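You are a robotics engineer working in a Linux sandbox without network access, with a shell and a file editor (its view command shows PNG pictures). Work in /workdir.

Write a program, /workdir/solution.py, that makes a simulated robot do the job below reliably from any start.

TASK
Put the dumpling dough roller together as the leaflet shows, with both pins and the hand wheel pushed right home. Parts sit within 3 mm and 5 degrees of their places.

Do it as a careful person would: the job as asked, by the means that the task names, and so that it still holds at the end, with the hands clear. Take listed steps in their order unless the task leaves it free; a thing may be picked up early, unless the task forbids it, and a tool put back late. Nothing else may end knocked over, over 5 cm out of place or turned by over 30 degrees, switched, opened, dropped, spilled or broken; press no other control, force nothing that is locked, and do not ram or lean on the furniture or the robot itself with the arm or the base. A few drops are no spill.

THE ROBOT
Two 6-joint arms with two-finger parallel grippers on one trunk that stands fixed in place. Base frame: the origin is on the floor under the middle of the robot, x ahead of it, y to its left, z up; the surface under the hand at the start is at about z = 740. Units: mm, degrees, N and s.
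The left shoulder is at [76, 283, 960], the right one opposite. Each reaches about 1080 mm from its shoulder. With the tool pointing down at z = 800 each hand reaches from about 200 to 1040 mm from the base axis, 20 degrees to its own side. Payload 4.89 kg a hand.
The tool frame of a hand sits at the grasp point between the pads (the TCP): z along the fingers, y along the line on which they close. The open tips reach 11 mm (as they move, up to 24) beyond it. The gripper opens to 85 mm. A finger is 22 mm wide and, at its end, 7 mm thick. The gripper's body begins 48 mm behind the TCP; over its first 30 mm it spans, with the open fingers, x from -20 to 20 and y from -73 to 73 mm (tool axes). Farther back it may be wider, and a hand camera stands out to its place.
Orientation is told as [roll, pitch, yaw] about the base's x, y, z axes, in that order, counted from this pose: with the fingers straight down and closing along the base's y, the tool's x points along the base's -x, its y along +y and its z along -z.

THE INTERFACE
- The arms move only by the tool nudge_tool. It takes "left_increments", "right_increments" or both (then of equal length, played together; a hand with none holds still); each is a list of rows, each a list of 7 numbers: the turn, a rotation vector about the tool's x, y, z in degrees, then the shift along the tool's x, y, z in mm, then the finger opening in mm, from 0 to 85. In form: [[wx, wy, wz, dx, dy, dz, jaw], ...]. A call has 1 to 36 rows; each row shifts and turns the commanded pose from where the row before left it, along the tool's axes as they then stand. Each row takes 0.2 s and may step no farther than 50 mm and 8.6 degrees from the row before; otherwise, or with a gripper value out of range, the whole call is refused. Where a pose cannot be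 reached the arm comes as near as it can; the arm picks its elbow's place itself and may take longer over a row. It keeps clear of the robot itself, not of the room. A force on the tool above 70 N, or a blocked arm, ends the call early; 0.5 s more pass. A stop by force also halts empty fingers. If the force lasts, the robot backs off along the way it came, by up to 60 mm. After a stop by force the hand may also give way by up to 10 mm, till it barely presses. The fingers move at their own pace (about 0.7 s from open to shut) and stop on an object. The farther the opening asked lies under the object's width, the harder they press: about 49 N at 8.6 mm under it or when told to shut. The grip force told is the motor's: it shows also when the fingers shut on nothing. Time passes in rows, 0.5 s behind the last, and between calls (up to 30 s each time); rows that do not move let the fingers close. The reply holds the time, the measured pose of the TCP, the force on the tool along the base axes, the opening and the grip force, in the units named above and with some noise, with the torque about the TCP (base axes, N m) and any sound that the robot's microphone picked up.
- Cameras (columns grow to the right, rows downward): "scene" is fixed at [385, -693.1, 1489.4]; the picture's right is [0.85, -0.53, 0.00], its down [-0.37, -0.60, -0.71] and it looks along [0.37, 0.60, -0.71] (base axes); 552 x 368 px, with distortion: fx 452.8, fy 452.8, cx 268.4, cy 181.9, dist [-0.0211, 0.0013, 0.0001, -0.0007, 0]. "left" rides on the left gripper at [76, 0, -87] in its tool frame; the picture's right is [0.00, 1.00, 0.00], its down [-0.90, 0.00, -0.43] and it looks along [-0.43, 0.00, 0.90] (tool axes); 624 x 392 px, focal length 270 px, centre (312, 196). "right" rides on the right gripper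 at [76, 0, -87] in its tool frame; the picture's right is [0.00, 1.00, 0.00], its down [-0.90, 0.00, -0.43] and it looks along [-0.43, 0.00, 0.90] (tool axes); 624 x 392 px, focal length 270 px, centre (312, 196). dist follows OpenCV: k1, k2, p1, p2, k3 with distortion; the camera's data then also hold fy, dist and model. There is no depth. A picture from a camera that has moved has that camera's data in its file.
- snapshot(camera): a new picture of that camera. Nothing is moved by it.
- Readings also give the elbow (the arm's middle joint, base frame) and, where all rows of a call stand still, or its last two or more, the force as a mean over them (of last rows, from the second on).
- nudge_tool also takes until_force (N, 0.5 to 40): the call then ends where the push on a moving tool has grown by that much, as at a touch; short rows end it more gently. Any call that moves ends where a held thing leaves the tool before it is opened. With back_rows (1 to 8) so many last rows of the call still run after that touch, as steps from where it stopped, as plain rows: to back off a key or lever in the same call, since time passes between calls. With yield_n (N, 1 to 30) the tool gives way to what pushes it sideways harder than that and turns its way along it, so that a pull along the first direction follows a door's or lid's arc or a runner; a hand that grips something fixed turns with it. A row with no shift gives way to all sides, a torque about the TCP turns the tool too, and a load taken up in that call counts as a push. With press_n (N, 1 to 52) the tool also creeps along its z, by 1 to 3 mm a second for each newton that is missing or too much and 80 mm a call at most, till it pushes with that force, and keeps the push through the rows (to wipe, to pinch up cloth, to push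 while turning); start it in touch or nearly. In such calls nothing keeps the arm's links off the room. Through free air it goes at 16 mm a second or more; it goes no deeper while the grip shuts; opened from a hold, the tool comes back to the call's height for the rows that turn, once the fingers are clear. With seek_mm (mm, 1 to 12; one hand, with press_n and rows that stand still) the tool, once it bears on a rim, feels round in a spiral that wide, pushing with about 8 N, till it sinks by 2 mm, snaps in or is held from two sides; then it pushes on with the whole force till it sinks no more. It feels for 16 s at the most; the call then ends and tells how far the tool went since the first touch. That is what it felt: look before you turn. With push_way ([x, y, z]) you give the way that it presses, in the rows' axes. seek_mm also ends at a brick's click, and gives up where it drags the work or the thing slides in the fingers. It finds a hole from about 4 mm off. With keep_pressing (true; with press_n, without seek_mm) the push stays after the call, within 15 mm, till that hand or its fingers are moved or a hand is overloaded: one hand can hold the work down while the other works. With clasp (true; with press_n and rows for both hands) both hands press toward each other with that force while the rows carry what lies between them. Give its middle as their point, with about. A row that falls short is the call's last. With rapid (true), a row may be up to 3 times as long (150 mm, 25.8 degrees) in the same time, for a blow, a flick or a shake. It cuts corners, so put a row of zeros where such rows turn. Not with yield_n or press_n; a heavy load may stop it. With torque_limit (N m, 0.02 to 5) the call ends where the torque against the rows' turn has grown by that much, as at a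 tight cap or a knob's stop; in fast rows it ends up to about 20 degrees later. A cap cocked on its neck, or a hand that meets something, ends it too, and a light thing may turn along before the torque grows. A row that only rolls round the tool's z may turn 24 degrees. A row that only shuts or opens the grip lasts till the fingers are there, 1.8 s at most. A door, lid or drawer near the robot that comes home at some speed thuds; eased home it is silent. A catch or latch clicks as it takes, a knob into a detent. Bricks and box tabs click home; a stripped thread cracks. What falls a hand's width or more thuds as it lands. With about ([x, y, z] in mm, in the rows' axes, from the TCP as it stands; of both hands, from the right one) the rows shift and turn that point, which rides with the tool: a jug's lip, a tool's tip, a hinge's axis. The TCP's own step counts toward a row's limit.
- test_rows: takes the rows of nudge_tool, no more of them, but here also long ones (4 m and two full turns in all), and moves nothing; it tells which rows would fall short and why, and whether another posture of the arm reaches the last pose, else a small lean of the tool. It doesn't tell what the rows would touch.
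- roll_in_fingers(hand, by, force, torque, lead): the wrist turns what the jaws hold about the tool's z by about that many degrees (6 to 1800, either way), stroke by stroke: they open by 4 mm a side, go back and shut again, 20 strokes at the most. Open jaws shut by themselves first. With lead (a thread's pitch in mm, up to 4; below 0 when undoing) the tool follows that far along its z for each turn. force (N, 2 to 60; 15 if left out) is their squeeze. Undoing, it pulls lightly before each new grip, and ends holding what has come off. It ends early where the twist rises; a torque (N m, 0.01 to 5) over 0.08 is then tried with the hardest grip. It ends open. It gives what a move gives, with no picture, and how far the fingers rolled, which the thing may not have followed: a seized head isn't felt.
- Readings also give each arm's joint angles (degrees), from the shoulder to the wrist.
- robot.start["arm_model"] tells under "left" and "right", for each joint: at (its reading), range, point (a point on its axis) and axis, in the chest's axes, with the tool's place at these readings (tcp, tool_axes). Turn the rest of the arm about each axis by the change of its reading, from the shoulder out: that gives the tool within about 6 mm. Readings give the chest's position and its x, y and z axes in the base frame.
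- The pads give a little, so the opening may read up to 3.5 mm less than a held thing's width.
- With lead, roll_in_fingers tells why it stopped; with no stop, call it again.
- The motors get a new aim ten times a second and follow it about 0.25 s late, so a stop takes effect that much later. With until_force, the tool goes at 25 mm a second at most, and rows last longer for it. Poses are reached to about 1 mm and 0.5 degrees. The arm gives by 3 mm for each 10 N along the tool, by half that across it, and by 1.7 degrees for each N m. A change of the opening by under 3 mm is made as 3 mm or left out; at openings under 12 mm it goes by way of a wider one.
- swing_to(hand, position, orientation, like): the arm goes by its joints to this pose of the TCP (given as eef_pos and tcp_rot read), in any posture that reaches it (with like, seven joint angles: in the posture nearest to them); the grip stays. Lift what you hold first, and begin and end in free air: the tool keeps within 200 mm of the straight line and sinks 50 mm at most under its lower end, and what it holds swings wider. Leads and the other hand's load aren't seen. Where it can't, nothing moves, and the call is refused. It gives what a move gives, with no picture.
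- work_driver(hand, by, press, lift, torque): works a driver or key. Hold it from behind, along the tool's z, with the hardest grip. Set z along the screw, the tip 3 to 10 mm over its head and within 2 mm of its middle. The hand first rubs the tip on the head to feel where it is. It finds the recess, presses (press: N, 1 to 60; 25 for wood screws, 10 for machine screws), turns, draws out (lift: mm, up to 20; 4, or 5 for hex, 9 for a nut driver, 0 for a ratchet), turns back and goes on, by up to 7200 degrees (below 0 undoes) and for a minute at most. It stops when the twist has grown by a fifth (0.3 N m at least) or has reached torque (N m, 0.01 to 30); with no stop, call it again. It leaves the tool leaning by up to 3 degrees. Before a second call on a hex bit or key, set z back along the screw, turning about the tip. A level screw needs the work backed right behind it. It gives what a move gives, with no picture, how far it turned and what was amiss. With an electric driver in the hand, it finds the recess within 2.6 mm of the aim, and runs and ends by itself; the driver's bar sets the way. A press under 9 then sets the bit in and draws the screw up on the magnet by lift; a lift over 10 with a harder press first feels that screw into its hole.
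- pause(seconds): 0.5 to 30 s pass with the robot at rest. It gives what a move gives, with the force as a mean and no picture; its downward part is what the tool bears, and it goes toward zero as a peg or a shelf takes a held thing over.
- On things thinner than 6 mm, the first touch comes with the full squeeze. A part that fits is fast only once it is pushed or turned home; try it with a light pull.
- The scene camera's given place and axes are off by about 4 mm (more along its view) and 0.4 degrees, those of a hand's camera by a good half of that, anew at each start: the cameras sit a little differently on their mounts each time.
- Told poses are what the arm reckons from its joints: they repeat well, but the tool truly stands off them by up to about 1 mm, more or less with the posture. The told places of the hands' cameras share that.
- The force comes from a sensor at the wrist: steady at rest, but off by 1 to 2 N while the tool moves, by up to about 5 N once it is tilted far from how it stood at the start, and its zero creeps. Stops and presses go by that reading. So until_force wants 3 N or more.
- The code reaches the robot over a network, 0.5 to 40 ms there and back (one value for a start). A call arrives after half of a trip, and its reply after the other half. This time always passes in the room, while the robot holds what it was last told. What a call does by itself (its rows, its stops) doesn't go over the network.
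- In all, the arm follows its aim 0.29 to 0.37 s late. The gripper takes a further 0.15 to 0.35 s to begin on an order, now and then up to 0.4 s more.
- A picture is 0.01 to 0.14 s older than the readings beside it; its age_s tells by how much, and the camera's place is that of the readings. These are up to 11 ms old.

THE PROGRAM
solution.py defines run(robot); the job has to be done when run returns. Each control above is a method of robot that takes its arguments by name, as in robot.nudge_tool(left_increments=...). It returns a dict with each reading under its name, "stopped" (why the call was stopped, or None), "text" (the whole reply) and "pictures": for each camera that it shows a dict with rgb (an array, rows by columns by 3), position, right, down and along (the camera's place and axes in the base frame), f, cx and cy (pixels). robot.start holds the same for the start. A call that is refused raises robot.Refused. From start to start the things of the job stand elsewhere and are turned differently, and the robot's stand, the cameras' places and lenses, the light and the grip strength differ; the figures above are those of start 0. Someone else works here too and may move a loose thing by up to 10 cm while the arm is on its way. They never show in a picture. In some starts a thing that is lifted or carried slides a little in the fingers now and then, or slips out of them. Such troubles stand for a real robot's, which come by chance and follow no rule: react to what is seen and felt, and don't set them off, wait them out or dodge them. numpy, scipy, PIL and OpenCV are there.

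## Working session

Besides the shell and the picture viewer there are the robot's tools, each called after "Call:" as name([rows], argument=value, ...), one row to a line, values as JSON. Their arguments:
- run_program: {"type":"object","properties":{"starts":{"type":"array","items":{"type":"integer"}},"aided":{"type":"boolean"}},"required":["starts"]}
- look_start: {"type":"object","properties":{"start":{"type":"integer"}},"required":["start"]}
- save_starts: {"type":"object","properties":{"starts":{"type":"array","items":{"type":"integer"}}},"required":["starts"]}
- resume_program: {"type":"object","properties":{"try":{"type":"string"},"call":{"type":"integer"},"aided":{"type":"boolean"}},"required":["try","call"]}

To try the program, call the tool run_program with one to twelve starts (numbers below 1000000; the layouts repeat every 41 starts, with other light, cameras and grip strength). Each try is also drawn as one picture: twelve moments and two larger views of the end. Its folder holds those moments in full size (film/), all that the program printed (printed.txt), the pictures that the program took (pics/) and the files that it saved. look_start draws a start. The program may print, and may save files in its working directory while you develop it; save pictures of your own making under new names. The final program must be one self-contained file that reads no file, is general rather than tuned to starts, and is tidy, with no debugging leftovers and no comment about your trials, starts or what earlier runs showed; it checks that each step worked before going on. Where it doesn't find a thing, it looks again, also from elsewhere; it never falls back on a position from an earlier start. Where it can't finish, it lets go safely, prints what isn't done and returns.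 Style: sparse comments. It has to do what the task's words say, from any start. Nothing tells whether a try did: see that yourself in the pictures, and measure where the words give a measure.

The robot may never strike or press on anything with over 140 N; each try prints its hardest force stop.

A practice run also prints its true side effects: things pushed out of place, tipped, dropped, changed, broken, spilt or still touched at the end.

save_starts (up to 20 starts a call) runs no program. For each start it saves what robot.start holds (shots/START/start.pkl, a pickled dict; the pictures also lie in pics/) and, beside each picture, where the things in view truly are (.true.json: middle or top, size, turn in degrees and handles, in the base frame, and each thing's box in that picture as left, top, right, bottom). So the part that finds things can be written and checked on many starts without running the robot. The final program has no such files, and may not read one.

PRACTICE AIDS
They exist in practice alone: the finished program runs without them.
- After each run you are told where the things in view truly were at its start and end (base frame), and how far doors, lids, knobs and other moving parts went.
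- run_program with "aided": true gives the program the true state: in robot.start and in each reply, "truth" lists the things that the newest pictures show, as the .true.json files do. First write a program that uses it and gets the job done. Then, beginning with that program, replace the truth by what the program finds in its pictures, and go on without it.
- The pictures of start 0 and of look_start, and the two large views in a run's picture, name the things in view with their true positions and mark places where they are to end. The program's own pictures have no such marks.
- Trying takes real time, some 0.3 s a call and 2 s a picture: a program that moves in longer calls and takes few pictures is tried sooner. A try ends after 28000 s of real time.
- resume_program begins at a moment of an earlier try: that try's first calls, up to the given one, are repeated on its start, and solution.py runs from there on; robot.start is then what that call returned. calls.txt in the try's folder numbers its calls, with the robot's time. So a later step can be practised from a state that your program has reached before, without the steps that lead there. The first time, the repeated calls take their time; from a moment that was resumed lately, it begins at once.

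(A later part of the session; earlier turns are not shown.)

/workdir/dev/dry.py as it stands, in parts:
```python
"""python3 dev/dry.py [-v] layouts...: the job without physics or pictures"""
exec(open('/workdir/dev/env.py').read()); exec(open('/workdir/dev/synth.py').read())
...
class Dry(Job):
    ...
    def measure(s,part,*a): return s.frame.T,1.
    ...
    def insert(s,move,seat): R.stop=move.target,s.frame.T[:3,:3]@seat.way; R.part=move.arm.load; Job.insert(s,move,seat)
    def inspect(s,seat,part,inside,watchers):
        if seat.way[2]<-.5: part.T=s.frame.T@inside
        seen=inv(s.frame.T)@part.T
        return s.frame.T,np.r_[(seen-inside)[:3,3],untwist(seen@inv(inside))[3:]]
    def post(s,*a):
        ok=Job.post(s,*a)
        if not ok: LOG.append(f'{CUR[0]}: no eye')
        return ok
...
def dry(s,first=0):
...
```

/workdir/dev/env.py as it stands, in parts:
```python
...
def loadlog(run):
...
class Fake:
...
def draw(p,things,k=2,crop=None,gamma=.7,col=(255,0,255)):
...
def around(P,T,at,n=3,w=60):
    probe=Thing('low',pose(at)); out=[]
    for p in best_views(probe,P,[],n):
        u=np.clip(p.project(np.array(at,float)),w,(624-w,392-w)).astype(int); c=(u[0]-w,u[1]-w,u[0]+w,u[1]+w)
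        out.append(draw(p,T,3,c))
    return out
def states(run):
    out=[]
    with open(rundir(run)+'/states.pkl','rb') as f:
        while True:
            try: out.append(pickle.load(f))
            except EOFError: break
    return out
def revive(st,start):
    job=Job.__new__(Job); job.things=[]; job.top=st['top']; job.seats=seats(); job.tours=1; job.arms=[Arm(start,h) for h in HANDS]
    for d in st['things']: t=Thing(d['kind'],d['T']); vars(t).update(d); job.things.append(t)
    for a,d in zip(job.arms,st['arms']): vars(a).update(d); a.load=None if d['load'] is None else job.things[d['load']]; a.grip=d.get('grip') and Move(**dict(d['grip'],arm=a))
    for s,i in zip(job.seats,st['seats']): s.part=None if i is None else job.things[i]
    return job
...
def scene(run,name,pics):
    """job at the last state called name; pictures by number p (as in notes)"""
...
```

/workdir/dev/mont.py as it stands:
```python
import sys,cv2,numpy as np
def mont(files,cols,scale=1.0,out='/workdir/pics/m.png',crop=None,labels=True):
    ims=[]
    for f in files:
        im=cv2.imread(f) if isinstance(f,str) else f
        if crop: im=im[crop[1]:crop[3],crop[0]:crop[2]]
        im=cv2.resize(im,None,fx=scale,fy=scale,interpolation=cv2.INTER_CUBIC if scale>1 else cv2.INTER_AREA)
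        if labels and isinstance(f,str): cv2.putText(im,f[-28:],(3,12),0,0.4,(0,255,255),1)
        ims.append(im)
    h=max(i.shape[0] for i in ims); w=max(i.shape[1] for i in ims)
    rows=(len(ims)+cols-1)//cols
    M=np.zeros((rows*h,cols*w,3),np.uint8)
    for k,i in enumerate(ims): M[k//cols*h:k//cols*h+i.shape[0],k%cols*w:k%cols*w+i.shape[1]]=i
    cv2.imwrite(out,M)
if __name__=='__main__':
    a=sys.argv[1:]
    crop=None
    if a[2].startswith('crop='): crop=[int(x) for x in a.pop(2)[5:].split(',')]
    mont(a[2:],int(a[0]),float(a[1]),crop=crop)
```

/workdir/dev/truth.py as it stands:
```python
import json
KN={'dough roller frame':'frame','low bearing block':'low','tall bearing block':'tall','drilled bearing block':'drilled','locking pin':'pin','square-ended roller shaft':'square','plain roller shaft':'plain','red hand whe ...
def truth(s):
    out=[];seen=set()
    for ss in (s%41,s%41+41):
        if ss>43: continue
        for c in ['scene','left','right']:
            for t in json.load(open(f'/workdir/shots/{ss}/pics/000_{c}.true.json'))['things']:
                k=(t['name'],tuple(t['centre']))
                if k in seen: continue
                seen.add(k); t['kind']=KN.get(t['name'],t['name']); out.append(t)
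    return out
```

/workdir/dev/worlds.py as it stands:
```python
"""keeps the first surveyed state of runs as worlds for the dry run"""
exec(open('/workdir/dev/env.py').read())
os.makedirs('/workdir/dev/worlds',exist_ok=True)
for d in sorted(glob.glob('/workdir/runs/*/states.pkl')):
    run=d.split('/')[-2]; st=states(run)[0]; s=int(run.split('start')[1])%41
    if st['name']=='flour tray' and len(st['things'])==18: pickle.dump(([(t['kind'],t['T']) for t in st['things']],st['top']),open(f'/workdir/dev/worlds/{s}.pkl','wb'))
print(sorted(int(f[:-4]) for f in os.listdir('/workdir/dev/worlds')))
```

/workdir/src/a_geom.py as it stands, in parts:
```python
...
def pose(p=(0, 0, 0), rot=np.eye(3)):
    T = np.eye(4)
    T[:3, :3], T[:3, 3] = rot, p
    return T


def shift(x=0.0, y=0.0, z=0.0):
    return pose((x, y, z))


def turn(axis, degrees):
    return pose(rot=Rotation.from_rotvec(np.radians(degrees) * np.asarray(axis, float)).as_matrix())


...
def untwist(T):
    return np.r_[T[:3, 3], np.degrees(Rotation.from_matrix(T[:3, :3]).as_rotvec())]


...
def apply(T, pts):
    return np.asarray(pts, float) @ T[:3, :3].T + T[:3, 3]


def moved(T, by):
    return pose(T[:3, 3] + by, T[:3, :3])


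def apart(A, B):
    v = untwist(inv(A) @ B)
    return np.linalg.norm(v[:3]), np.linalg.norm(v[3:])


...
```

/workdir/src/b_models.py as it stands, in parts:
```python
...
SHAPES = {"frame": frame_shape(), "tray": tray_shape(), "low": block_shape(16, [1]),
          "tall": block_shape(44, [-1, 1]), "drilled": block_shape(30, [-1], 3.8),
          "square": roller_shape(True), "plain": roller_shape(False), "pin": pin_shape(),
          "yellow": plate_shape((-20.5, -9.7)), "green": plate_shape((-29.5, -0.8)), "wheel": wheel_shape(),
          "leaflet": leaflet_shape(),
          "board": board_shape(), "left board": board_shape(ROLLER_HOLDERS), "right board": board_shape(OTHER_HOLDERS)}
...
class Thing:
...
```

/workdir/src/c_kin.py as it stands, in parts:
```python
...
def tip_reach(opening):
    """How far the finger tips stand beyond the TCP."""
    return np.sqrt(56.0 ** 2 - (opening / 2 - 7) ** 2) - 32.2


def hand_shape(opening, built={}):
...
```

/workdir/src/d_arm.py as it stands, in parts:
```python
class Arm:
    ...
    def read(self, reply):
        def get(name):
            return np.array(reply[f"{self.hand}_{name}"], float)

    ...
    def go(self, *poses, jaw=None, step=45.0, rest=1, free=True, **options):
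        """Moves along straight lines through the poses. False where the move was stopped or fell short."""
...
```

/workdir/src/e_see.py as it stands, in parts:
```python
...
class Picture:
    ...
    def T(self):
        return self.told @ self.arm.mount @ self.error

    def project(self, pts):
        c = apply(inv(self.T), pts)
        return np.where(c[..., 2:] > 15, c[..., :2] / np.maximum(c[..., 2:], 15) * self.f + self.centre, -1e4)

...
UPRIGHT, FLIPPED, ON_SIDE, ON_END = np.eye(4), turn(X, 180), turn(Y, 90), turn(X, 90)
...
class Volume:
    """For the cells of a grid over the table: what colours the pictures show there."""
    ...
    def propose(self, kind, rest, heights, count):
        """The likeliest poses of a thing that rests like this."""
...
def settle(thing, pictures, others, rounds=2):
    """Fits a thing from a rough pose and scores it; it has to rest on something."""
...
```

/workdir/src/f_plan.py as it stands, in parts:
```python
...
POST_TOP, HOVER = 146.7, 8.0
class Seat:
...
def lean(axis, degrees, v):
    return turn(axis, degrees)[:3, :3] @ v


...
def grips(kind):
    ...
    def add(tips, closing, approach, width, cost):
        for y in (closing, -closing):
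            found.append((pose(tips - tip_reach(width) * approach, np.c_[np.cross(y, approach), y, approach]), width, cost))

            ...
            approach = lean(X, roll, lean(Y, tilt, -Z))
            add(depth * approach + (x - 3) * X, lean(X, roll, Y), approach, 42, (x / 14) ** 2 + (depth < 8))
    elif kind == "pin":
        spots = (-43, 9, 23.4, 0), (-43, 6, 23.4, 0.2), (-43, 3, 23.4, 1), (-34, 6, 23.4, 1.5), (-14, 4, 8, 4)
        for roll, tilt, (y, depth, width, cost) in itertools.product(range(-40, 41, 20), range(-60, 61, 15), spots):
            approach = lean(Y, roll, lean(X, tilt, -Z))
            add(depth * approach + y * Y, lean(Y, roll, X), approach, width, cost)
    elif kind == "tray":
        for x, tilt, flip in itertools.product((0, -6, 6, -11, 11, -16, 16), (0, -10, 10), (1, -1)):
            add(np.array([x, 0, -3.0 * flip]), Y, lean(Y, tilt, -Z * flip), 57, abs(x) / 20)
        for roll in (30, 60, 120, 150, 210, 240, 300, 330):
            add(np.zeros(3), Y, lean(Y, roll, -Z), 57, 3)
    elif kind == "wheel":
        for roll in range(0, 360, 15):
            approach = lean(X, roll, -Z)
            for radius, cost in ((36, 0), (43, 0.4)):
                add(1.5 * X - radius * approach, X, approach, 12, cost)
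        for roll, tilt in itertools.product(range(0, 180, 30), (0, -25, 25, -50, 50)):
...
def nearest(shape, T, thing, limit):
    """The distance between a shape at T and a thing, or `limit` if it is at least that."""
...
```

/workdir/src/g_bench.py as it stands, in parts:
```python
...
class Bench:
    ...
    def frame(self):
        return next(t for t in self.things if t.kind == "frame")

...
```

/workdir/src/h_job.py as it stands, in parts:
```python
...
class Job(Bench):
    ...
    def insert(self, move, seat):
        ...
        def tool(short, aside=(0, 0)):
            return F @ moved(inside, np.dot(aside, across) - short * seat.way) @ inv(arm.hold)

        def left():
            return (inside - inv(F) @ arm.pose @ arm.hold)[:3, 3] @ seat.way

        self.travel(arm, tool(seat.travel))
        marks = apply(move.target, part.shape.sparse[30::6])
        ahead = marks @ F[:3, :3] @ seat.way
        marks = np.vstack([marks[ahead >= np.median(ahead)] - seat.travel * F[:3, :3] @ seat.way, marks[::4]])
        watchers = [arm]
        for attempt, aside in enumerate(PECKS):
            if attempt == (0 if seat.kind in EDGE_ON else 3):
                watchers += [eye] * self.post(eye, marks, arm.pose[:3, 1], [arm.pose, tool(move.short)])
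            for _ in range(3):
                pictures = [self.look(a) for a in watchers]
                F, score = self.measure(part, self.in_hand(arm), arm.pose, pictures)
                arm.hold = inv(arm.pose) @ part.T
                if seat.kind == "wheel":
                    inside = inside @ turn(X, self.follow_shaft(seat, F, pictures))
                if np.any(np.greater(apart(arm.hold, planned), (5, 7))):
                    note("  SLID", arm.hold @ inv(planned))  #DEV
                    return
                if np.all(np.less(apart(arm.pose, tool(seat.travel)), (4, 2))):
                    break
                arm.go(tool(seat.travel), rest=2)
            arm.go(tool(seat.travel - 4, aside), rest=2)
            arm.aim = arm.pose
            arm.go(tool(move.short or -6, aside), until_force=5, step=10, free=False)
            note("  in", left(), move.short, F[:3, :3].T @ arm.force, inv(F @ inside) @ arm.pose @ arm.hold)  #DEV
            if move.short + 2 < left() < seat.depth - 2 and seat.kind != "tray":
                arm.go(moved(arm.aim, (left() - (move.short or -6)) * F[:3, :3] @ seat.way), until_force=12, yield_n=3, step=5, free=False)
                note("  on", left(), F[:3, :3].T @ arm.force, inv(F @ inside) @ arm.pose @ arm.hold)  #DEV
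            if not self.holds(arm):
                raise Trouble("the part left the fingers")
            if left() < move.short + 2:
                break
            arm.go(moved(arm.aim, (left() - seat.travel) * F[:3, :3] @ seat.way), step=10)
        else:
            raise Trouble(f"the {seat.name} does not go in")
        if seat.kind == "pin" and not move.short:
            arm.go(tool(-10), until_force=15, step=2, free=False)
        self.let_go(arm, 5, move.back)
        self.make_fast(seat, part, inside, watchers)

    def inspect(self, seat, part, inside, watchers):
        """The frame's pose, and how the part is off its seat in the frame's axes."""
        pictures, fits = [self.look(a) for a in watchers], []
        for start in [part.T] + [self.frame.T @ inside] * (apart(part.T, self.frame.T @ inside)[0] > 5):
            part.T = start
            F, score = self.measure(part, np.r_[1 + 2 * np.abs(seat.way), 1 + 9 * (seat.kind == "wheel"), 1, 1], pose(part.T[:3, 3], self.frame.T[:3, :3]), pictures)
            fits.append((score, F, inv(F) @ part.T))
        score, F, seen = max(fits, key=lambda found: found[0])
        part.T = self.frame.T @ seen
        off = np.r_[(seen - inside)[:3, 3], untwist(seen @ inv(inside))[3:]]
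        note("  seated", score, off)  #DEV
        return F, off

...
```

Call:
run_program(starts=[36,10,11,39,3,34], aided=true)

```text
start 36: the program ran to its end; ended at 152 s after 54 calls; force stops 0; side effects: none; picture: runs/018_start36/film.png
truly, at the start (base frame, mm): dough roller frame middle [795.0, 0.0, 813.0], turned -90.0 degrees; low bearing block middle [677.0, 365.0, 755.0], turned -90.0 degrees; tall bearing block middle [677.0, 290.0, 769.0], turned -90.0 degrees; drilled bearing block middle [677.0, 215.0, 762.0], turned -90.0 degrees; locking pin middle [543.0, -340.0, 749.0], turned 101.0 degrees; low bearing block middle [792.0, 421.0, 753.0], turned -75.0 degrees; tall bearing block middle [771.0, 332.0, 769.0], turned 136.0 degrees; drilled bearing block middle [914.0, -96.0, 755.0], turned 116.0 degrees; locking pin middle [698.0, -388.0, 767.0], turned -90.0 degrees; square-ended roller shaft middle [830.0, 289.0, 776.0], turned -90.0 degrees; plain roller shaft middle [961.0, 322.0, 767.0], turned -176.0 degrees; red hand wheel middle [847.0, -383.0, 806.0], turned -90.0 degrees; flour tray middle [543.0, -237.0, 752.0], turned -82.0 degrees; yellow guard plate middle [795.0, -225.0, 806.0], turned -90.0 degrees; green outlet plate middle [885.0, -225.0, 806.0], turned -90.0 degrees; grey parts board middle [795.0, 290.0, 758.0], turned -90.0 degrees
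truly, at the end (base frame, mm): dough roller frame middle [795.0, 0.0, 813.0], turned -90.0 degrees; low bearing block middle [677.0, 365.0, 755.0], turned -90.0 degrees; tall bearing block middle [677.0, 290.0, 769.0], turned -90.0 degrees; drilled bearing block middle [677.0, 215.0, 762.0], turned -90.0 degrees; locking pin middle [543.0, -340.0, 749.0], turned 101.0 degrees; low bearing block middle [792.0, 421.0, 753.0], turned -75.0 degrees; tall bearing block middle [771.0, 332.0, 769.0], turned 136.0 degrees; drilled bearing block middle [914.0, -96.0, 755.0], turned 116.0 degrees; locking pin middle [698.0, -388.0, 767.0], turned -90.0 degrees; square-ended roller shaft middle [830.0, 289.0, 776.0], turned -90.0 degrees; plain roller shaft middle [961.0, 322.0, 767.0], turned -176.0 degrees; red hand wheel middle [847.0, -383.0, 806.0], turned -90.0 degrees; flour tray middle [796.0, 0.0, 760.0], turned 90.0 degrees; yellow guard plate middle [795.0, -225.0, 806.0], turned -90.0 degrees; green outlet plate middle [885.0, -225.0, 806.0], turned -90.0 degrees; leaflet middle [1071.0, -9.0, 873.0], turned -91.0 degrees
crashed

start 10: the program ran to its end; ended at 171 s after 63 calls; force stops 0; side effects: none; picture: runs/018_start10/film.png
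truly, at the start (base frame, mm): dough roller frame middle [763.0, -146.0, 813.0], turned 14.0 degrees; low bearing block middle [577.0, 265.0, 755.0], turned -90.0 degrees; tall bearing block middle [640.0, 203.0, 769.0], turned 170.0 degrees; drilled bearing block middle [577.0, 115.0, 762.0], turned -90.0 degrees; locking pin middle [504.0, -399.0, 749.0], turned -11.0 degrees; low bearing block middle [652.0, 265.0, 755.0], turned -90.0 degrees; tall bearing block middle [681.0, 338.0, 762.0], turned -176.0 degrees; drilled bearing block middle [817.0, 45.0, 755.0], turned -105.0 degrees; locking pin middle [562.0, -437.0, 760.0], turned 6.0 degrees; square-ended roller shaft middle [730.0, 189.0, 776.0], turned -90.0 degrees; plain roller shaft middle [847.0, 244.0, 768.0], turned 90.0 degrees; red hand wheel middle [780.0, -464.0, 806.0], turned -90.0 degrees; flour tray middle [634.0, -321.0, 759.0], turned 177.0 degrees; yellow guard plate middle [695.0, -325.0, 806.0], turned -90.0 degrees; green outlet plate middle [785.0, -325.0, 806.0], turned -90.0 degrees; grey parts board middle [695.0, 190.0, 758.0], turned -90.0 degrees
truly, at the end (base frame, mm): dough roller frame middle [763.0, -146.0, 813.0], turned 14.0 degrees; drilled bearing block middle [577.0, 115.0, 762.0], turned -90.0 degrees; locking pin middle [504.0, -399.0, 749.0], turned -11.0 degrees; locking pin middle [562.0, -436.0, 760.0], turned 6.0 degrees; plain roller shaft middle [847.0, 244.0, 768.0], turned 90.0 degrees; red hand wheel middle [780.0, -464.0, 806.0], turned -90.0 degrees; flour tray middle [763.0, -147.0, 760.0], turned -166.0 degrees; yellow guard plate middle [695.0, -325.0, 806.0], turned -90.0 degrees; green outlet plate middle [785.0, -325.0, 806.0], turned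 -90.0 degrees; leaflet middle [975.0, -97.0, 873.0], turned -89.0 degrees; grey parts board middle [695.0, -390.0, 763.0], turned -90.0 degrees; grey parts board middle [695.0, 190.0, 758.0], turned -90.0 degrees
crashed

start 11: the program ran to its end; ended at 153 s after 59 calls; force stops 0; side effects: none; picture: runs/018_start11/film.png
truly, at the start (base frame, mm): dough roller frame middle [854.0, -97.0, 813.0], turned -19.0 degrees; low bearing block middle [677.0, 265.0, 755.0], turned -90.0 degrees; tall bearing block middle [677.0, 190.0, 769.0], turned -90.0 degrees; drilled bearing block middle [677.0, 115.0, 762.0], turned -90.0 degrees; locking pin middle [699.0, -430.0, 767.0], turned -90.0 degrees; low bearing block middle [782.0, 240.0, 755.0], turned -82.0 degrees; tall bearing block middle [802.0, 176.0, 769.0], turned 37.0 degrees; drilled bearing block middle [752.0, 115.0, 762.0], turned -90.0 degrees; locking pin middle [662.0, -574.0, 749.0], turned -108.0 degrees; square-ended roller shaft middle [925.0, 291.0, 768.0], turned 162.0 degrees; plain roller shaft middle [971.0, 179.0, 765.0], turned -5.0 degrees; red hand wheel middle [880.0, -464.0, 806.0], turned -90.0 degrees; flour tray middle [533.0, -376.0, 752.0], turned 131.0 degrees; yellow guard plate middle [795.0, -325.0, 806.0], turned -90.0 degrees; green outlet plate middle [885.0, -325.0, 806.0], turned -90.0 degrees; grey parts board middle [795.0, -390.0, 763.0], turned -90.0 degrees
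truly, at the end (base frame, mm): dough roller frame middle [854.0, -97.0, 813.0], turned -19.0 degrees; low bearing block middle [677.0, 265.0, 755.0], turned -90.0 degrees; tall bearing block middle [677.0, 190.0, 769.0], turned -90.0 degrees; drilled bearing block middle [677.0, 115.0, 762.0], turned -90.0 degrees; locking pin middle [699.0, -430.0, 767.0], turned -90.0 degrees; low bearing block middle [782.0, 240.0, 755.0], turned -82.0 degrees; tall bearing block middle [802.0, 176.0, 769.0], turned 37.0 degrees; drilled bearing block middle [752.0, 115.0, 762.0], turned -90.0 degrees; locking pin middle [662.0, -574.0, 749.0], turned -108.0 degrees; square-ended roller shaft middle [925.0, 291.0, 768.0], turned 162.0 degrees; plain roller shaft middle [971.0, 179.0, 765.0], turned -5.0 degrees; red hand wheel middle [880.0, -464.0, 806.0], turned -90.0 degrees; flour tray middle [855.0, -96.0, 760.0], turned -19.0 degrees; yellow guard plate middle [795.0, -325.0, 806.0], turned -90.0 degrees; green outlet plate middle [885.0, -325.0, 806.0], turned -90.0 degrees; leaflet middle [1077.0, -78.0, 873.0], turned -91.0 degrees
crashed

start 39: the program ran to its end; ended at 161 s after 58 calls; force stops 0; side effects: none; picture: runs/018_start39/film.png
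truly, at the start (base frame, mm): dough roller frame middle [746.0, -23.0, 813.0], turned 12.0 degrees; low bearing block middle [582.0, 364.0, 755.0], turned -91.0 degrees; tall bearing block middle [580.0, 289.0, 769.0], turned -91.0 degrees; drilled bearing block middle [579.0, 214.0, 762.0], turned -91.0 degrees; locking pin middle [596.0, -343.0, 767.0], turned -90.0 degrees; low bearing block middle [676.0, 394.0, 755.0], turned 126.0 degrees; tall bearing block middle [674.0, 272.0, 769.0], turned 123.0 degrees; drilled bearing block middle [712.0, 154.0, 760.0], turned -59.0 degrees; locking pin middle [596.0, -401.0, 767.0], turned -90.0 degrees; square-ended roller shaft middle [733.0, 285.0, 776.0], turned -91.0 degrees; plain roller shaft middle [841.0, 385.0, 768.0], turned 122.0 degrees; red hand wheel middle [777.0, -377.0, 806.0], turned -90.0 degrees; flour tray middle [583.0, -238.0, 759.0], turned -90.0 degrees; yellow guard plate middle [693.0, -238.0, 806.0], turned -90.0 degrees; green outlet plate middle [783.0, -238.0, 806.0], turned -90.0 degrees; grey parts board middle [698.0, 287.0, 758.0], turned -91.0 degrees
truly, at the end (base frame, mm): dough roller frame middle [746.0, -23.0, 813.0], turned 12.0 degrees; locking pin middle [596.0, -343.0, 767.0], turned -90.0 degrees; drilled bearing block middle [712.0, 154.0, 760.0], turned -59.0 degrees; locking pin middle [596.0, -401.0, 767.0], turned -90.0 degrees; square-ended roller shaft middle [733.0, 285.0, 776.0], turned -91.0 degrees; plain roller shaft middle [841.0, 385.0, 768.0], turned 122.0 degrees; red hand wheel middle [777.0, -377.0, 806.0], turned -90.0 degrees; flour tray middle [747.0, -24.0, 760.0], turned -168.0 degrees; yellow guard plate middle [693.0, -238.0, 806.0],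 turned -90.0 degrees; green outlet plate middle [783.0, -238.0, 806.0], turned -90.0 degrees; leaflet middle [974.0, 3.0, 873.0], turned -89.0 degrees; grey parts board middle [693.0, -303.0, 763.0], turned -90.0 degrees; grey parts board middle [698.0, 287.0, 758.0], turned -91.0 degrees
crashed

start 3: the program ran to its end; ended at 162 s after 58 calls; force stops 0; side effects: none; picture: runs/018_start3/film.png
truly, at the start (base frame, mm): dough roller frame middle [750.0, -53.0, 813.0], turned -67.0 degrees; low bearing block middle [577.0, 315.0, 755.0], turned -90.0 degrees; tall bearing block middle [577.0, 240.0, 769.0], turned -90.0 degrees; drilled bearing block middle [577.0, 165.0, 762.0], turned -90.0 degrees; locking pin middle [594.0, -392.0, 767.0], turned -94.0 degrees; low bearing block middle [657.0, 286.0, 755.0], turned -102.0 degrees; tall bearing block middle [674.0, 386.0, 766.0], turned 161.0 degrees; drilled bearing block middle [769.0, 102.0, 760.0], turned 129.0 degrees; locking pin middle [590.0, -450.0, 767.0], turned -94.0 degrees; square-ended roller shaft middle [730.0, 239.0, 776.0], turned -90.0 degrees; plain roller shaft middle [995.0, 210.0, 761.0], turned -114.0 degrees; red hand wheel middle [944.0, -377.0, 753.0], turned -175.0 degrees; flour tray middle [529.0, -319.0, 758.0], turned 16.0 degrees; yellow guard plate middle [698.0, -295.0, 806.0], turned -94.0 degrees; green outlet plate middle [788.0, -302.0, 806.0], turned -94.0 degrees; grey parts board middle [695.0, 240.0, 758.0], turned -90.0 degrees
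truly, at the end (base frame, mm): dough roller frame middle [750.0, -53.0, 813.0], turned -67.0 degrees; low bearing block middle [577.0, 315.0, 755.0], turned -90.0 degrees; tall bearing block middle [577.0, 240.0, 769.0], turned -90.0 degrees; drilled bearing block middle [577.0, 165.0, 762.0], turned -90.0 degrees; locking pin middle [594.0, -392.0, 767.0], turned -94.0 degrees; low bearing block middle [657.0, 286.0, 755.0], turned -102.0 degrees; tall bearing block middle [674.0, 386.0, 766.0], turned 161.0 degrees; drilled bearing block middle [769.0, 102.0, 760.0], turned 129.0 degrees; locking pin middle [590.0, -450.0, 767.0], turned -94.0 degrees; square-ended roller shaft middle [730.0, 239.0, 776.0], turned -90.0 degrees; plain roller shaft middle [995.0, 210.0, 761.0], turned -114.0 degrees; red hand wheel middle [944.0, -377.0, 753.0], turned -175.0 degrees; flour tray middle [750.0, -53.0, 760.0], turned 113.0 degrees; yellow guard plate middle [698.0, -295.0, 806.0], turned -94.0 degrees; green outlet plate middle [788.0, -302.0, 806.0], turned -94.0 degrees; leaflet middle [970.0, -50.0, 873.0], turned -90.0 degrees
crashed

start 34: the program ran to its end; ended at 419 s after 168 calls; force stops 0; side effects: none; picture: runs/018_start34/film.png
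truly, at the start (base frame, mm): dough roller frame middle [645.0, -100.0, 813.0], turned -90.0 degrees; low bearing block middle [527.0, 265.0, 755.0], turned -90.0 degrees; tall bearing block middle [527.0, 190.0, 769.0], turned -90.0 degrees; drilled bearing block middle [527.0, 115.0, 762.0], turned -90.0 degrees; locking pin middle [548.0, -430.0, 767.0], turned -90.0 degrees; low bearing block middle [680.0, 336.0, 748.0], turned 91.0 degrees; tall bearing block middle [619.0, 252.0, 769.0], turned -164.0 degrees; drilled bearing block middle [749.0, 12.0, 755.0], turned 122.0 degrees; locking pin middle [531.0, -549.0, 753.0], turned -162.0 degrees; square-ended roller shaft middle [680.0, 189.0, 776.0], turned -90.0 degrees; plain roller shaft middle [760.0, 204.0, 776.0], turned -90.0 degrees; red hand wheel middle [726.0, -439.0, 806.0], turned -99.0 degrees; flour tray middle [383.0, -320.0, 752.0], turned -52.0 degrees; yellow guard plate middle [645.0, -325.0, 806.0], turned -90.0 degrees; green outlet plate middle [735.0, -325.0, 806.0], turned -90.0 degrees; grey parts board middle [645.0, 190.0, 758.0], turned -90.0 degrees
truly, at the end (base frame, mm): dough roller frame middle [645.0, -100.0, 813.0], turned -90.0 degrees; locking pin middle [548.0, -430.0, 767.0], turned -90.0 degrees; drilled bearing block middle [749.0, 12.0, 755.0], turned 122.0 degrees; locking pin middle [531.0, -549.0, 753.0], turned -162.0 degrees; red hand wheel middle [726.0, -439.0, 806.0], turned -99.0 degrees; flour tray middle [645.0, -100.0, 760.0], turned -90.0 degrees; yellow guard plate middle [645.0, -325.0, 806.0], turned -90.0 degrees; green outlet plate middle [735.0, -325.0, 806.0], turned -90.0 degrees; leaflet middle [913.0, -138.0, 873.0], turned -90.0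 degrees; grey parts board middle [645.0, 190.0, 758.0], turned -90.0 degrees; grey parts board middle [645.0, -390.0, 763.0], turned -90.0 degrees
crashed
```

```bash
cd /workdir && python3 dev/worlds.py; cut -c1-220 runs/018_start36/notes.txt | tail -22; grep -h -A1 "Error" runs/018_*/notes.txt | sort | uniq -c; cut -c1-200 runs/018_start34/notes.txt | egrep -v "again|chain" | head -24
```

```text
[0, 1, 2, 9, 10, 11, 12, 13, 21, 34, 35, 36, 39]
    steps()
    ~~~~~^^
  File "solution.py", line 1613, in assemble
    self.fill(seat)
    ~~~~~~~~~^^^^^^
  File "solution.py", line 1598, in fill
    self.advance(seat)
    ~~~~~~~~~~~~^^^^^^
  File "solution.py", line 1583, in advance
    self.insert(move, seat)
    ~~~~~~~~~~~^^^^^^^^^^^^
  File "solution.py", line 1518, in insert
    self.make_fast(seat, part, inside, watchers)
    ~~~~~~~~~~~~~~^^^^^^^^^^^^^^^^^^^^^^^^^^^^^^
  File "solution.py", line 1536, in make_fast
    F, off = self.inspect(seat, part, inside, watchers)
             ~~~~~~~~~~~~^^^^^^^^^^^^^^^^^^^^^^^^^^^^^^
  File "solution.py", line 1523, in inspect
    for start in [part.T] + [self.frame.T @ inside] * (apart(part.T, self.frame.T @ inside)[0] > 5):
                            ~~~~~~~~~~~~~~~~~~~~~~~~^~~~~~~~~~~~~~~~~~~~~~~~~~~~~~~~~~~~~~~~~~~~~~~
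TypeError: can't multiply sequence by non-int of type 'numpy.bool'

      6 
      5 --
      6 TypeError: can't multiply sequence by non-int of type 'numpy.bool'
c34 p16 t66 survey leaflet 0.74 frame 0.76 yellow 0.95 wheel 0.87 green 0.84 drilled 0.80 drilled 0.78 low 0.74 tall 0.74 low 0.74 tall 0.70 square 0.70 plain 0.67 tray 0.50 pin 0.86 pin 0.83 []
c34 p16 t66 flour tray 0.55 left short 0 at [382.4 -320.3 752.6] G [-11.0 0.0 16.5 0.0 180.0 0.0]
c39 p17 t111   pick 0.62 0.50 [1.3 0.6 -0.3 1.2 -0.0 0.3]
c43 p17 t118   lifted 1.00 [-0.3 -0.1 -1.1]
c43 p17 t118  flour tray 0.00 left short 0
c45 p18 t125   frame 0.70 [0.0 -0.1 0.5 0.1 0.1 0.0] [0.1 -0.1 0.3] part 0.71 [0.7 -0.0 -0.1 0.9 -0.8 0.1]
c47 p18 t133   in 3.60 0 [0.3 0.4 0.3] [0.2 0.7 3.6 -0.0 -0.2 0.1]
c49 p19 t137   frame 0.72 [-0.1 0.1 0.5 0.1 0.1 -0.0] [0.1 -0.1 0.2] part 0.71 [-0.3 -0.0 0.2 0.1 -0.2 0.0]
c51 p19 t145   in 3.79 0 [0.5 -0.7 -0.8] [0.6 0.4 3.8 0.1 0.0 0.1]
c53 p20 t149   frame 0.73 [-0.0 -0.2 0.5 0.1 0.1 0.0] [0.0 -0.1 0.2] part 0.70 [0.0 0.0 -0.2 0.0 -0.1 0.0]
c55 p20 t157   in 3.72 0 [1.7 0.1 0.2] [-0.2 -0.3 3.7 -0.4 0.2 0.0]
c57 p20 t167   posted [170.8 -170.8 64.7] [1.0 0.0 0.0]
c59 p22 t167   frame 0.72 0.86 [0.3 0.1 0.3 0.1 0.1 0.0] [0.2 0.1 0.3] [0.1 0.3 1.0] part 0.67 0.65 [1.0 0.0 -0.6 -0.2 0.1 -0.0]
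c61 p22 t175   in 5.26 0 [0.1 0.1 0.7] [-0.6 -1.3 5.3 0.3 -0.1 0.0]
c64 p24 t179   frame 0.72 0.87 [0.1 -0.1 0.3 0.1 0.1 0.0] [-0.0 0.0 0.2] [0.1 0.4 1.3] part 0.71 0.66 [-0.3 0.1 -0.6 0.4 0.4 0.2]
c66 p24 t187   in 5.05 0 [0.5 -0.3 -0.5] [0.0 0.0 5.0 0.1 -0.2 -0.2]
c69 p26 t191   frame 0.73 0.88 [0.1 0.1 0.4 0.0 0.1 -0.0] [0.2 0.1 0.2] [-0.0 0.3 1.1] part 0.72 0.64 [0.1 -0.0 0.5 -0.2 -1.4 -0.2]
c71 p26 t198   in 28.43 0 [-0.7 0.2 -1.2] [0.6 0.6 28.4 0.2 0.1 0.2]
c74 p28 t201   frame 0.72 0.88 [0.3 0.1 0.6 0.1 0.1 0.0] [0.2 -0.0 0.3] [0.1 0.4 0.9] part 0.66 0.62 [0.4 -0.0 0.2 -0.2 -0.3 0.1]
c76 p28 t208   in 29.04 0 [0.7 0.1 -0.2] [0.4 -0.5 29.0 -0.1 -0.1 0.0]
c79 p30 t212   frame 0.72 0.88 [0.1 0.1 0.4 0.1 0.1 -0.0] [0.2 -0.0 0.3] [0.1 0.3 1.0] part 0.66 0.66 [0.0 -0.0 -0.1 0.1 0.0 0.0]
c81 p30 t220   in 4.06 0 [-0.8 -2.1 4.8] [-0.2 0.8 4.1 -0.0 -0.4 -0.2]
c84 p32 t224   frame 0.72 0.88 [0.1 -0.3 0.3 0.1 0.1 -0.0] [-0.1 -0.0 0.3] [0.3 0.7 1.4] part 0.70 0.70 [-0.1 0.1 -0.6 0.7 0.7 0.3]
c86 p32 t231   in 29.78 0 [0.7 0.0 0.6] [1.8 0.7 29.8 0.3 0.1 0.1]
```

```bash
cd /workdir && for s in 36 10 11 39 3; do echo "# $s"; egrep " in | lifted|pick|survey" runs/018_start$s/notes.txt | cut -c1-230 | sed 's/survey.*\(tray [0-9.]*\).*\(\[.*\]\)/\1 \2/'; done; cat > /tmp/t.py <<'EOF'
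exec(open('/workdir/dev/env.py').read())
L=loadlog('018_start34'); job=revive(states('018_start34')[1],Fake(L[0][2])); a=[x for x in job.arms if x.load][0]; print(untwist(a.hold), a.skew[:3,3])
for i,(n,kw,rep) in enumerate(L):
    if 'left_width' in rep: a.read(rep)
    if 44<i<60 or i>160:
        tr=[t for t in rep.get('truth') or [] if t['name']=='flour tray']
        print(i,n,a.told[:3,3],a.force,a.width,rep.get('stopped') and rep['stopped'][:50],[(t['centre'],t['tilt'],t.get('foot_top_z')) for t in tr] if n=='snapshot' else '')
EOF
python3 /tmp/t.py
```

```text
# 36
c34 p16 t68 tray 0.63 []
c38 p17 t111   pick 0.69 0.63 [0.7 0.5 0.2 -0.4 -0.1 -0.4]
c42 p17 t118   lifted 1.00 [0.4 0.0 -1.4]
c47 p18 t136   in 4.57 0 [0.1 0.3 0.8] [1.0 1.3 4.6 0.2 -0.2 0.0]
c51 p19 t148   in 0.63 0 [0.1 0.4 0.1] [0.2 0.5 0.6 -0.2 -0.1 -0.1]
  File "solution.py", line 1674, in run
  File "solution.py", line 1639, in run
  File "solution.py", line 1613, in assemble
  File "solution.py", line 1598, in fill
  File "solution.py", line 1583, in advance
  File "solution.py", line 1518, in insert
  File "solution.py", line 1536, in make_fast
  File "solution.py", line 1523, in inspect
    for start in [part.T] + [self.frame.T @ inside] * (apart(part.T, self.frame.T @ inside)[0] > 5):
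# 10
c34 p16 t69 tray 0.67 []
c37 p17 t104   pick 0.68 0.67 [1.0 0.9 -0.5 1.1 -0.2 0.1]
c41 p17 t111   lifted 0.90 [0.0 0.0 -0.2]
c45 p18 t125   in 2.32 0 [-0.7 0.2 -0.7] [0.5 -0.2 2.3 0.1 0.1 0.2]
c49 p19 t137   in 3.38 0 [-1.3 0.6 0.8] [0.9 -0.6 3.4 -0.0 -0.0 -0.2]
c53 p20 t149   in 3.18 0 [-1.3 -0.2 0.9] [0.9 -0.1 3.2 -0.1 -0.2 -0.3]
c59 p22 t167   in 1.21 0 [-0.7 0.3 1.1] [0.2 -0.7 1.2 -0.0 0.0 -0.2]
  File "solution.py", line 1674, in run
  File "solution.py", line 1639, in run
  File "solution.py", line 1613, in assemble
  File "solution.py", line 1598, in fill
  File "solution.py", line 1583, in advance
  File "solution.py", line 1518, in insert
  File "solution.py", line 1536, in make_fast
  File "solution.py", line 1523, in inspect
    for start in [part.T] + [self.frame.T @ inside] * (apart(part.T, self.frame.T @ inside)[0] > 5):
# 11
c34 p16 t65 tray 0.65 []
c37 p17 t102   pick 0.62 0.65 [0.8 -0.4 0.0 -1.0 -0.3 -0.2]
c41 p17 t109   lifted 1.00 [0.0 -0.8 -1.1]
c48 p19 t127   in 7.01 0 [1.2 -0.7 0.7] [0.8 -0.4 7.0 -0.1 -0.1 -0.1]
c52 p20 t138   in 5.12 0 [1.1 -0.1 -1.6] [0.4 -0.3 5.1 -0.3 0.0 -0.3]
c56 p21 t150   in 1.49 0 [-0.0 -0.5 -0.4] [0.0 0.2 1.5 -0.0 0.6 0.1]
  File "solution.py", line 1674, in run
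  File "solution.py", line 1639, in run
  File "solution.py", line 1613, in assemble
  File "solution.py", line 1598, in fill
  File "solution.py", line 1583, in advance
  File "solution.py", line 1518, in insert
  File "solution.py", line 1536, in make_fast
  File "solution.py", line 1523, in inspect
    for start in [part.T] + [self.frame.T @ inside] * (apart(part.T, self.frame.T @ inside)[0] > 5):
# 39
c34 p16 t68 tray 0.67 []
c39 p17 t112   pick 0.71 0.67 [2.0 0.3 -0.0 -0.6 0.1 0.4]
c43 p17 t119   lifted 1.00 [-0.2 0.1 -1.0]
c47 p18 t133   in 2.71 0 [0.6 0.7 1.3] [-0.3 -0.0 2.7 -0.0 0.3 -0.2]
c51 p19 t145   in 2.61 0 [-0.4 0.4 0.7] [-0.3 0.1 2.6 0.1 0.1 -0.1]
c55 p20 t158   in -0.25 0 [-1.9 0.7 2.2] [1.6 -0.4 -0.3 -0.1 -0.1 0.2]
  File "solution.py", line 1674, in run
  File "solution.py", line 1639, in run
  File "solution.py", line 1613, in assemble
  File "solution.py", line 1598, in fill
  File "solution.py", line 1583, in advance
  File "solution.py", line 1518, in insert
  File "solution.py", line 1536, in make_fast
  File "solution.py", line 1523, in inspect
    for start in [part.T] + [self.frame.T @ inside] * (apart(part.T, self.frame.T @ inside)[0] > 5):
# 3
c34 p16 t68 tray 0.66 ['plain']
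c39 p17 t113   pick 0.63 0.66 [1.0 -1.2 0.5 0.7 0.1 0.1]
c43 p17 t120   lifted 1.00 [0.6 -0.5 -2.3]
c47 p18 t134   in 3.87 0 [0.4 0.7 0.7] [-0.9 1.0 3.9 0.1 -0.1 0.1]
c51 p19 t146   in 3.66 0 [1.5 1.1 0.1] [-0.2 0.4 3.7 0.3 0.0 -0.1]
c55 p20 t158   in 0.31 0 [0.4 0.4 0.7] [0.6 -0.1 0.3 -0.1 0.1 -0.0]
  File "solution.py", line 1674, in run
  File "solution.py", line 1639, in run
  File "solution.py", line 1613, in assemble
  File "solution.py", line 1598, in fill
  File "solution.py", line 1583, in advance
  File "solution.py", line 1518, in insert
  File "solution.py", line 1536, in make_fast
  File "solution.py", line 1523, in inspect
    for start in [part.T] + [self.frame.T @ inside] * (apart(part.T, self.frame.T @ inside)[0] > 5):
[-11.     0.    16.51   0.   180.     0.  ] [0.29 0.47 1.02]
45 snapshot [644.2 -88.5 924.8] [-0.2 -1.  -0.3] 58.0 None [([644.0, -98.0, 907.0], 0, [894.0, 919.0])]
46 nudge_tool [644.8 -89.5 921. ] [-0.5 -0.6  0.2] 58.0 None 
47 nudge_tool [645.9 -90.1 781.5] [ 0.4 -0.3  0.3] 58.0 stopped in row 15 (left hand): the force on the to 
48 nudge_tool [644.8 -91.2 924.6] [-0.1  0.1 -1.6] 58.0 None 
49 snapshot [644.8 -91.2 924.6] [-0.1  0.1 -1.6] 58.0 None [([645.0, -101.0, 906.0], 1, [894.0, 919.0])]
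50 nudge_tool [644.4 -89.9 920.7] [ 0.8 -0.9 -0.3] 58.0 None 
51 nudge_tool [645.3 -90.2 782.1] [-0.7 -0.5 -0.8] 58.0 stopped in row 15 (left hand): the force on the to 
52 nudge_tool [645.5 -90.2 924.4] [-0.5 -0.8 -0.7] 58.0 None 
53 snapshot [645.5 -90.2 924.4] [-0.5 -0.8 -0.7] 58.0 None [([646.0, -100.0, 906.0], 1, [893.0, 919.0])]
54 nudge_tool [645.4 -90.  920.9] [ 0.2  0.  -0.9] 58.0 None 
55 nudge_tool [644.9 -89.6 782. ] [ 0.1 -1.7  0.2] 58.0 stopped in row 15 (left hand): the force on the to 
56 nudge_tool [644.1 -89.9 924.6] [ 0.2 -0.2 -0.9] 58.0 None 
57 nudge_tool [644.3 -90.4 924.7] [-0.2 -0.5 -0.4] 58.0 None 
58 snapshot [644.3 -90.4 924.7] [-0.2 -0.5 -0.4] 58.0 None [([644.0, -100.0, 906.0], 1, [893.0, 919.0])]
59 snapshot [644.3 -90.4 924.7] [-0.2 -0.5 -0.4] 58.0 None [([644.0, -100.0, 906.0], 1, [893.0, 919.0])]
161 nudge_tool [646.3 -90.6 780.9] [ 0.2 -1.   0.2] 58.0 stopped in row 15 (left hand): the force on the to 
162 nudge_tool [645.5 -90.8 923.1] [-0.2 -0.5 -1.2] 58.0 None 
163 snapshot [645.5 -90.8 923.1] [-0.2 -0.5 -1.2] 58.0 None [([645.0, -100.0, 907.0], 1, [894.0, 920.0])]
164 nudge_tool [644.9 -91.7 918.7] [-0.1 -0.7 -0.6] 58.0 None 
165 nudge_tool [645.2 -90.8 776.8] [ 0.1 -0.4  0.6] 58.0 stopped in row 16 (left hand): the force on the to 
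166 nudge_tool [645.2 -90.8 776.9] [-0.1 -0.4 -0.1] 61.9 None 
167 nudge_tool [644.5 -91.1 822.3] [-0.5 -1.4  0.1] 61.9 None 
168 snapshot [644.5 -91.1 822.3] [-0.5 -1.4  0.1] 61.9 None [([645.0, -100.0, 760.0], 0, [748.0, 772.0])]
```

```bash
cd /workdir && python3 - <<'EOF'
p='src/h_job.py'; s=open(p).read()
s=s.replace('''        for start in [part.T] + [self.frame.T @ inside] * (apart(part.T, self.frame.T @ inside)[0] > 5):
            part.T = start
            F, score = self.measure(part, np.r_[1 + 2 * np.abs(seat.way), 1 + 9 * (seat.kind == "wheel"), 1, 1], pose(part.T[:3, 3], self.frame.T[:3, :3]), pictures)
''','''        home, spread = self.frame.T @ inside, np.r_[1 + 2 * np.abs(seat.way), 10 if seat.kind == "wheel" else 1, 1, 1]
        for start in [part.T, home] if apart(part.T, home)[0] > 5 else [part.T]:
            part.T = start
            F, score = self.measure(part, spread, pose(start[:3, 3], self.frame.T[:3, :3]), pictures)
''')
s=s.replace('''        watchers = [arm]
        for attempt''','''        watchers, hover = [arm], seat.travel
        for attempt''')
s=s.replace('''apart(arm.pose, tool(seat.travel)), (4, 2))):
                    break
                arm.go(tool(seat.travel), rest=2)
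            arm.go(tool(seat.travel - 4, aside), rest=2)
''','''apart(arm.pose, tool(hover)), (4, 2))):
                    break
                arm.go(tool(hover), rest=2)
            arm.go(tool(hover - 4, aside), rest=2)
''')
s=s.replace('''            arm.go(moved(arm.aim, (left() - seat.travel) * F[:3, :3] @ seat.way), step=10)
''','''            hover = min(left() + HOVER + 2, seat.travel) if seat.kind == "tray" else seat.travel
            arm.go(moved(arm.aim, (left() - hover) * F[:3, :3] @ seat.way), step=10)
''')
open(p,'w').write(s)
p='src/f_plan.py'; s=open(p).read()
s=s.replace('''product((0, -6, 6, -11, 11, -16, 16), (0, -10, 10), (1, -1)):
            add(np.array([x, 0, -3.0 * flip]), Y, lean(Y, tilt, -Z * flip), 57, abs(x) / 20)''','''product((0, -8, 8, -15, 15, -21, 21), (0, -10, 10), (1, -1)):
            add(np.array([x, 0, -3.0 * flip]), Y, lean(Y, tilt, -Z * flip), 57, abs(abs(x) - 15) / 10)''')
open(p,'w').write(s)
p='dev/dry.py'; s=open(p).read()
i=s.index('    def inspect('); j=s.index('    def post(')
s=s[:i]+'''    def inspect(s,seat,part,inside,watchers):
        if seat.way[2]<-.5: part.T=s.frame.T@inside
        return Job.inspect(s,seat,part,inside,watchers)
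'''+s[j:]
open(p,'w').write(s)
EOF
cat > /tmp/t.py <<'EOF'
exec(open('/workdir/dev/env.py').read())
job,P=scene('018_start3',0,range(1,17))
print(job.top.min(0),job.top.max(0))
v=Volume(P,job.things,job.top)
pr=v.propose('plain',UPRIGHT,(0,7,15),4); print([(round(m,2),untwist(T).round()) for m,T in pr])
t=Thing('plain',shift(995,210,761)@turn(Z,-114)@pose(-SHAPES['plain'].middle)); settle(t,P,job.things); print(t.score,t.parts,untwist(t.T))
mont(around(P,job.things+[t],(995,210,761),3,70),3)
EOF
python3 /tmp/t.py;  python3 dev/dry.py 36
```

```text
[ 280. -772.] [1072.  680.]
[(np.float32(0.47), array([992., 220., 776.,   0.,   0.,  55.])), (np.float32(0.43), array([ 992.,  204.,  768.,   -0.,   -0., -118.])), (np.float32(0.29), array([1008.,  188.,  761.,    0.,    0.,  111.])), (np.float32(0.27), array([1032.,  236.,  768.,   -0.,   -0., -159.]))]
0.13189837596844411 [0.67 0.46 0.63 0.  ] [ 990.89  205.91  763.62   -1.15    2.35 -113.67]
36 [796.   0. -90.] 51s flour tray: no grip serves for the flour tray; push hand wheel; hand wheel: no eye
```

View /workdir/pics/m.png

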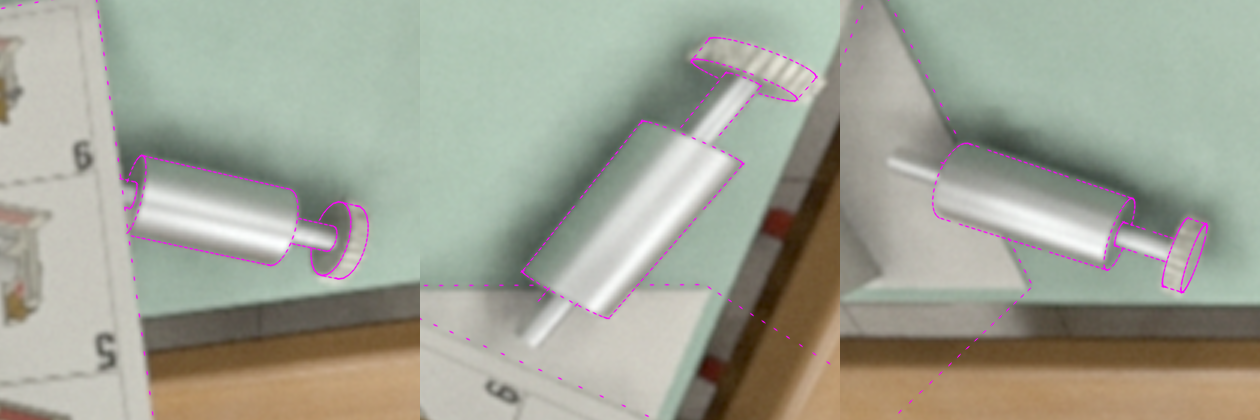

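```bash
cd /workdir && cat > /tmp/t.py <<'EOF'
exec(open('/workdir/dev/env.py').read())
job,P=scene('018_start3',0,range(1,17))
L=job.things[0]; print(untwist(L.T))
mont([draw(P[k],[L],1.5,c) for k,c in ((1,(312,0,624,260)),(2,(312,0,624,260)))]+[draw(P[9],[L],1.5,(0,0,312,260))],3)
F=Thing('frame',np.eye(4)); h=hand_shape(62)
for tilt in (-10,-5,0,5,10):
    row=[]
    for x in range(-2,22,2):
        a=lean(Y,tilt,-Z); G=pose(np.array([x,0,-3.])-tip_reach(57)*a,np.c_[np.cross(-Y,a),-Y,a])
        row.append(min(nearest(h,shift(z=20+d)@G,F,9) for d in range(0,60,4)))
    print(tilt,np.round(row,1))
EOF
python3 /tmp/t.py
```

```text
[971.16 -47.85 739.97   0.     0.01 -89.94]
-10 [-9.2 -7.5 -5.8 -4.1 -2.4 -0.7  0.8  0.8  0.8  0.8  0.8  0.8]
-5 [0.8 0.8 0.8 0.8 0.8 0.8 0.8 0.8 0.8 0.8 0.8 0.8]
0 [ 0.8  0.8  0.8  0.8  0.8  0.8  2.3  2.2  0.5 -1.2 -3.  -4.7]
5 [  0.8   1.4   1.   -0.8  -2.5  -4.2  -5.9  -7.7  -9.4 -11.1 -12.8 -13.1]
10 [ -5.8  -7.5  -9.2 -10.9 -12.6 -14.1 -15.1 -15.4 -15.3 -15.5 -15.2 -15.3]
```

View /workdir/pics/m.png

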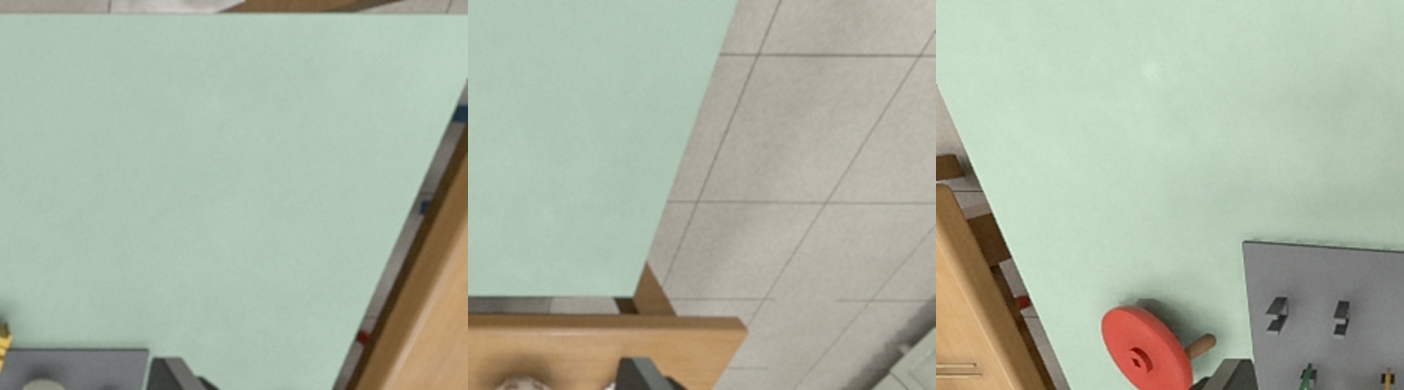

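```bash
cd /workdir && python3 - <<'EOF'
p='src/f_plan.py'; s=open(p).read()
s=s.replace('''product((0, -8, 8, -15, 15, -21, 21), (0, -10, 10), (1, -1)):
            add(np.array([x, 0, -3.0 * flip]), Y, lean(Y, tilt, -Z * flip), 57, abs(abs(x) - 15) / 10)''','''product((0, -11, 11, -20, 20), (0, -10, 10), (1, -1)):
            add(np.array([x, 0, -3.0 * flip]), Y, lean(Y, tilt, -Z * flip), 57, abs(x) / 20)''')
open(p,'w').write(s)
EOF
cat > /tmp/t.py <<'EOF'
exec(open('/workdir/dev/env.py').read())
job,P=scene('018_start3',0,range(1,17))
L=job.things[0]; ims=[]
for k in (2,3,5):
    u=np.clip(P[k].project(apply(L.T,(-210,10,90))),130,(624-130,392-130)).astype(int); ims.append(draw(P[k],[L],1.7,(u[0]-130,u[1]-130,u[0]+130,u[1]+130)))
mont(ims,3)
EOF
python3 /tmp/t.py
```

```text
(no output)
```

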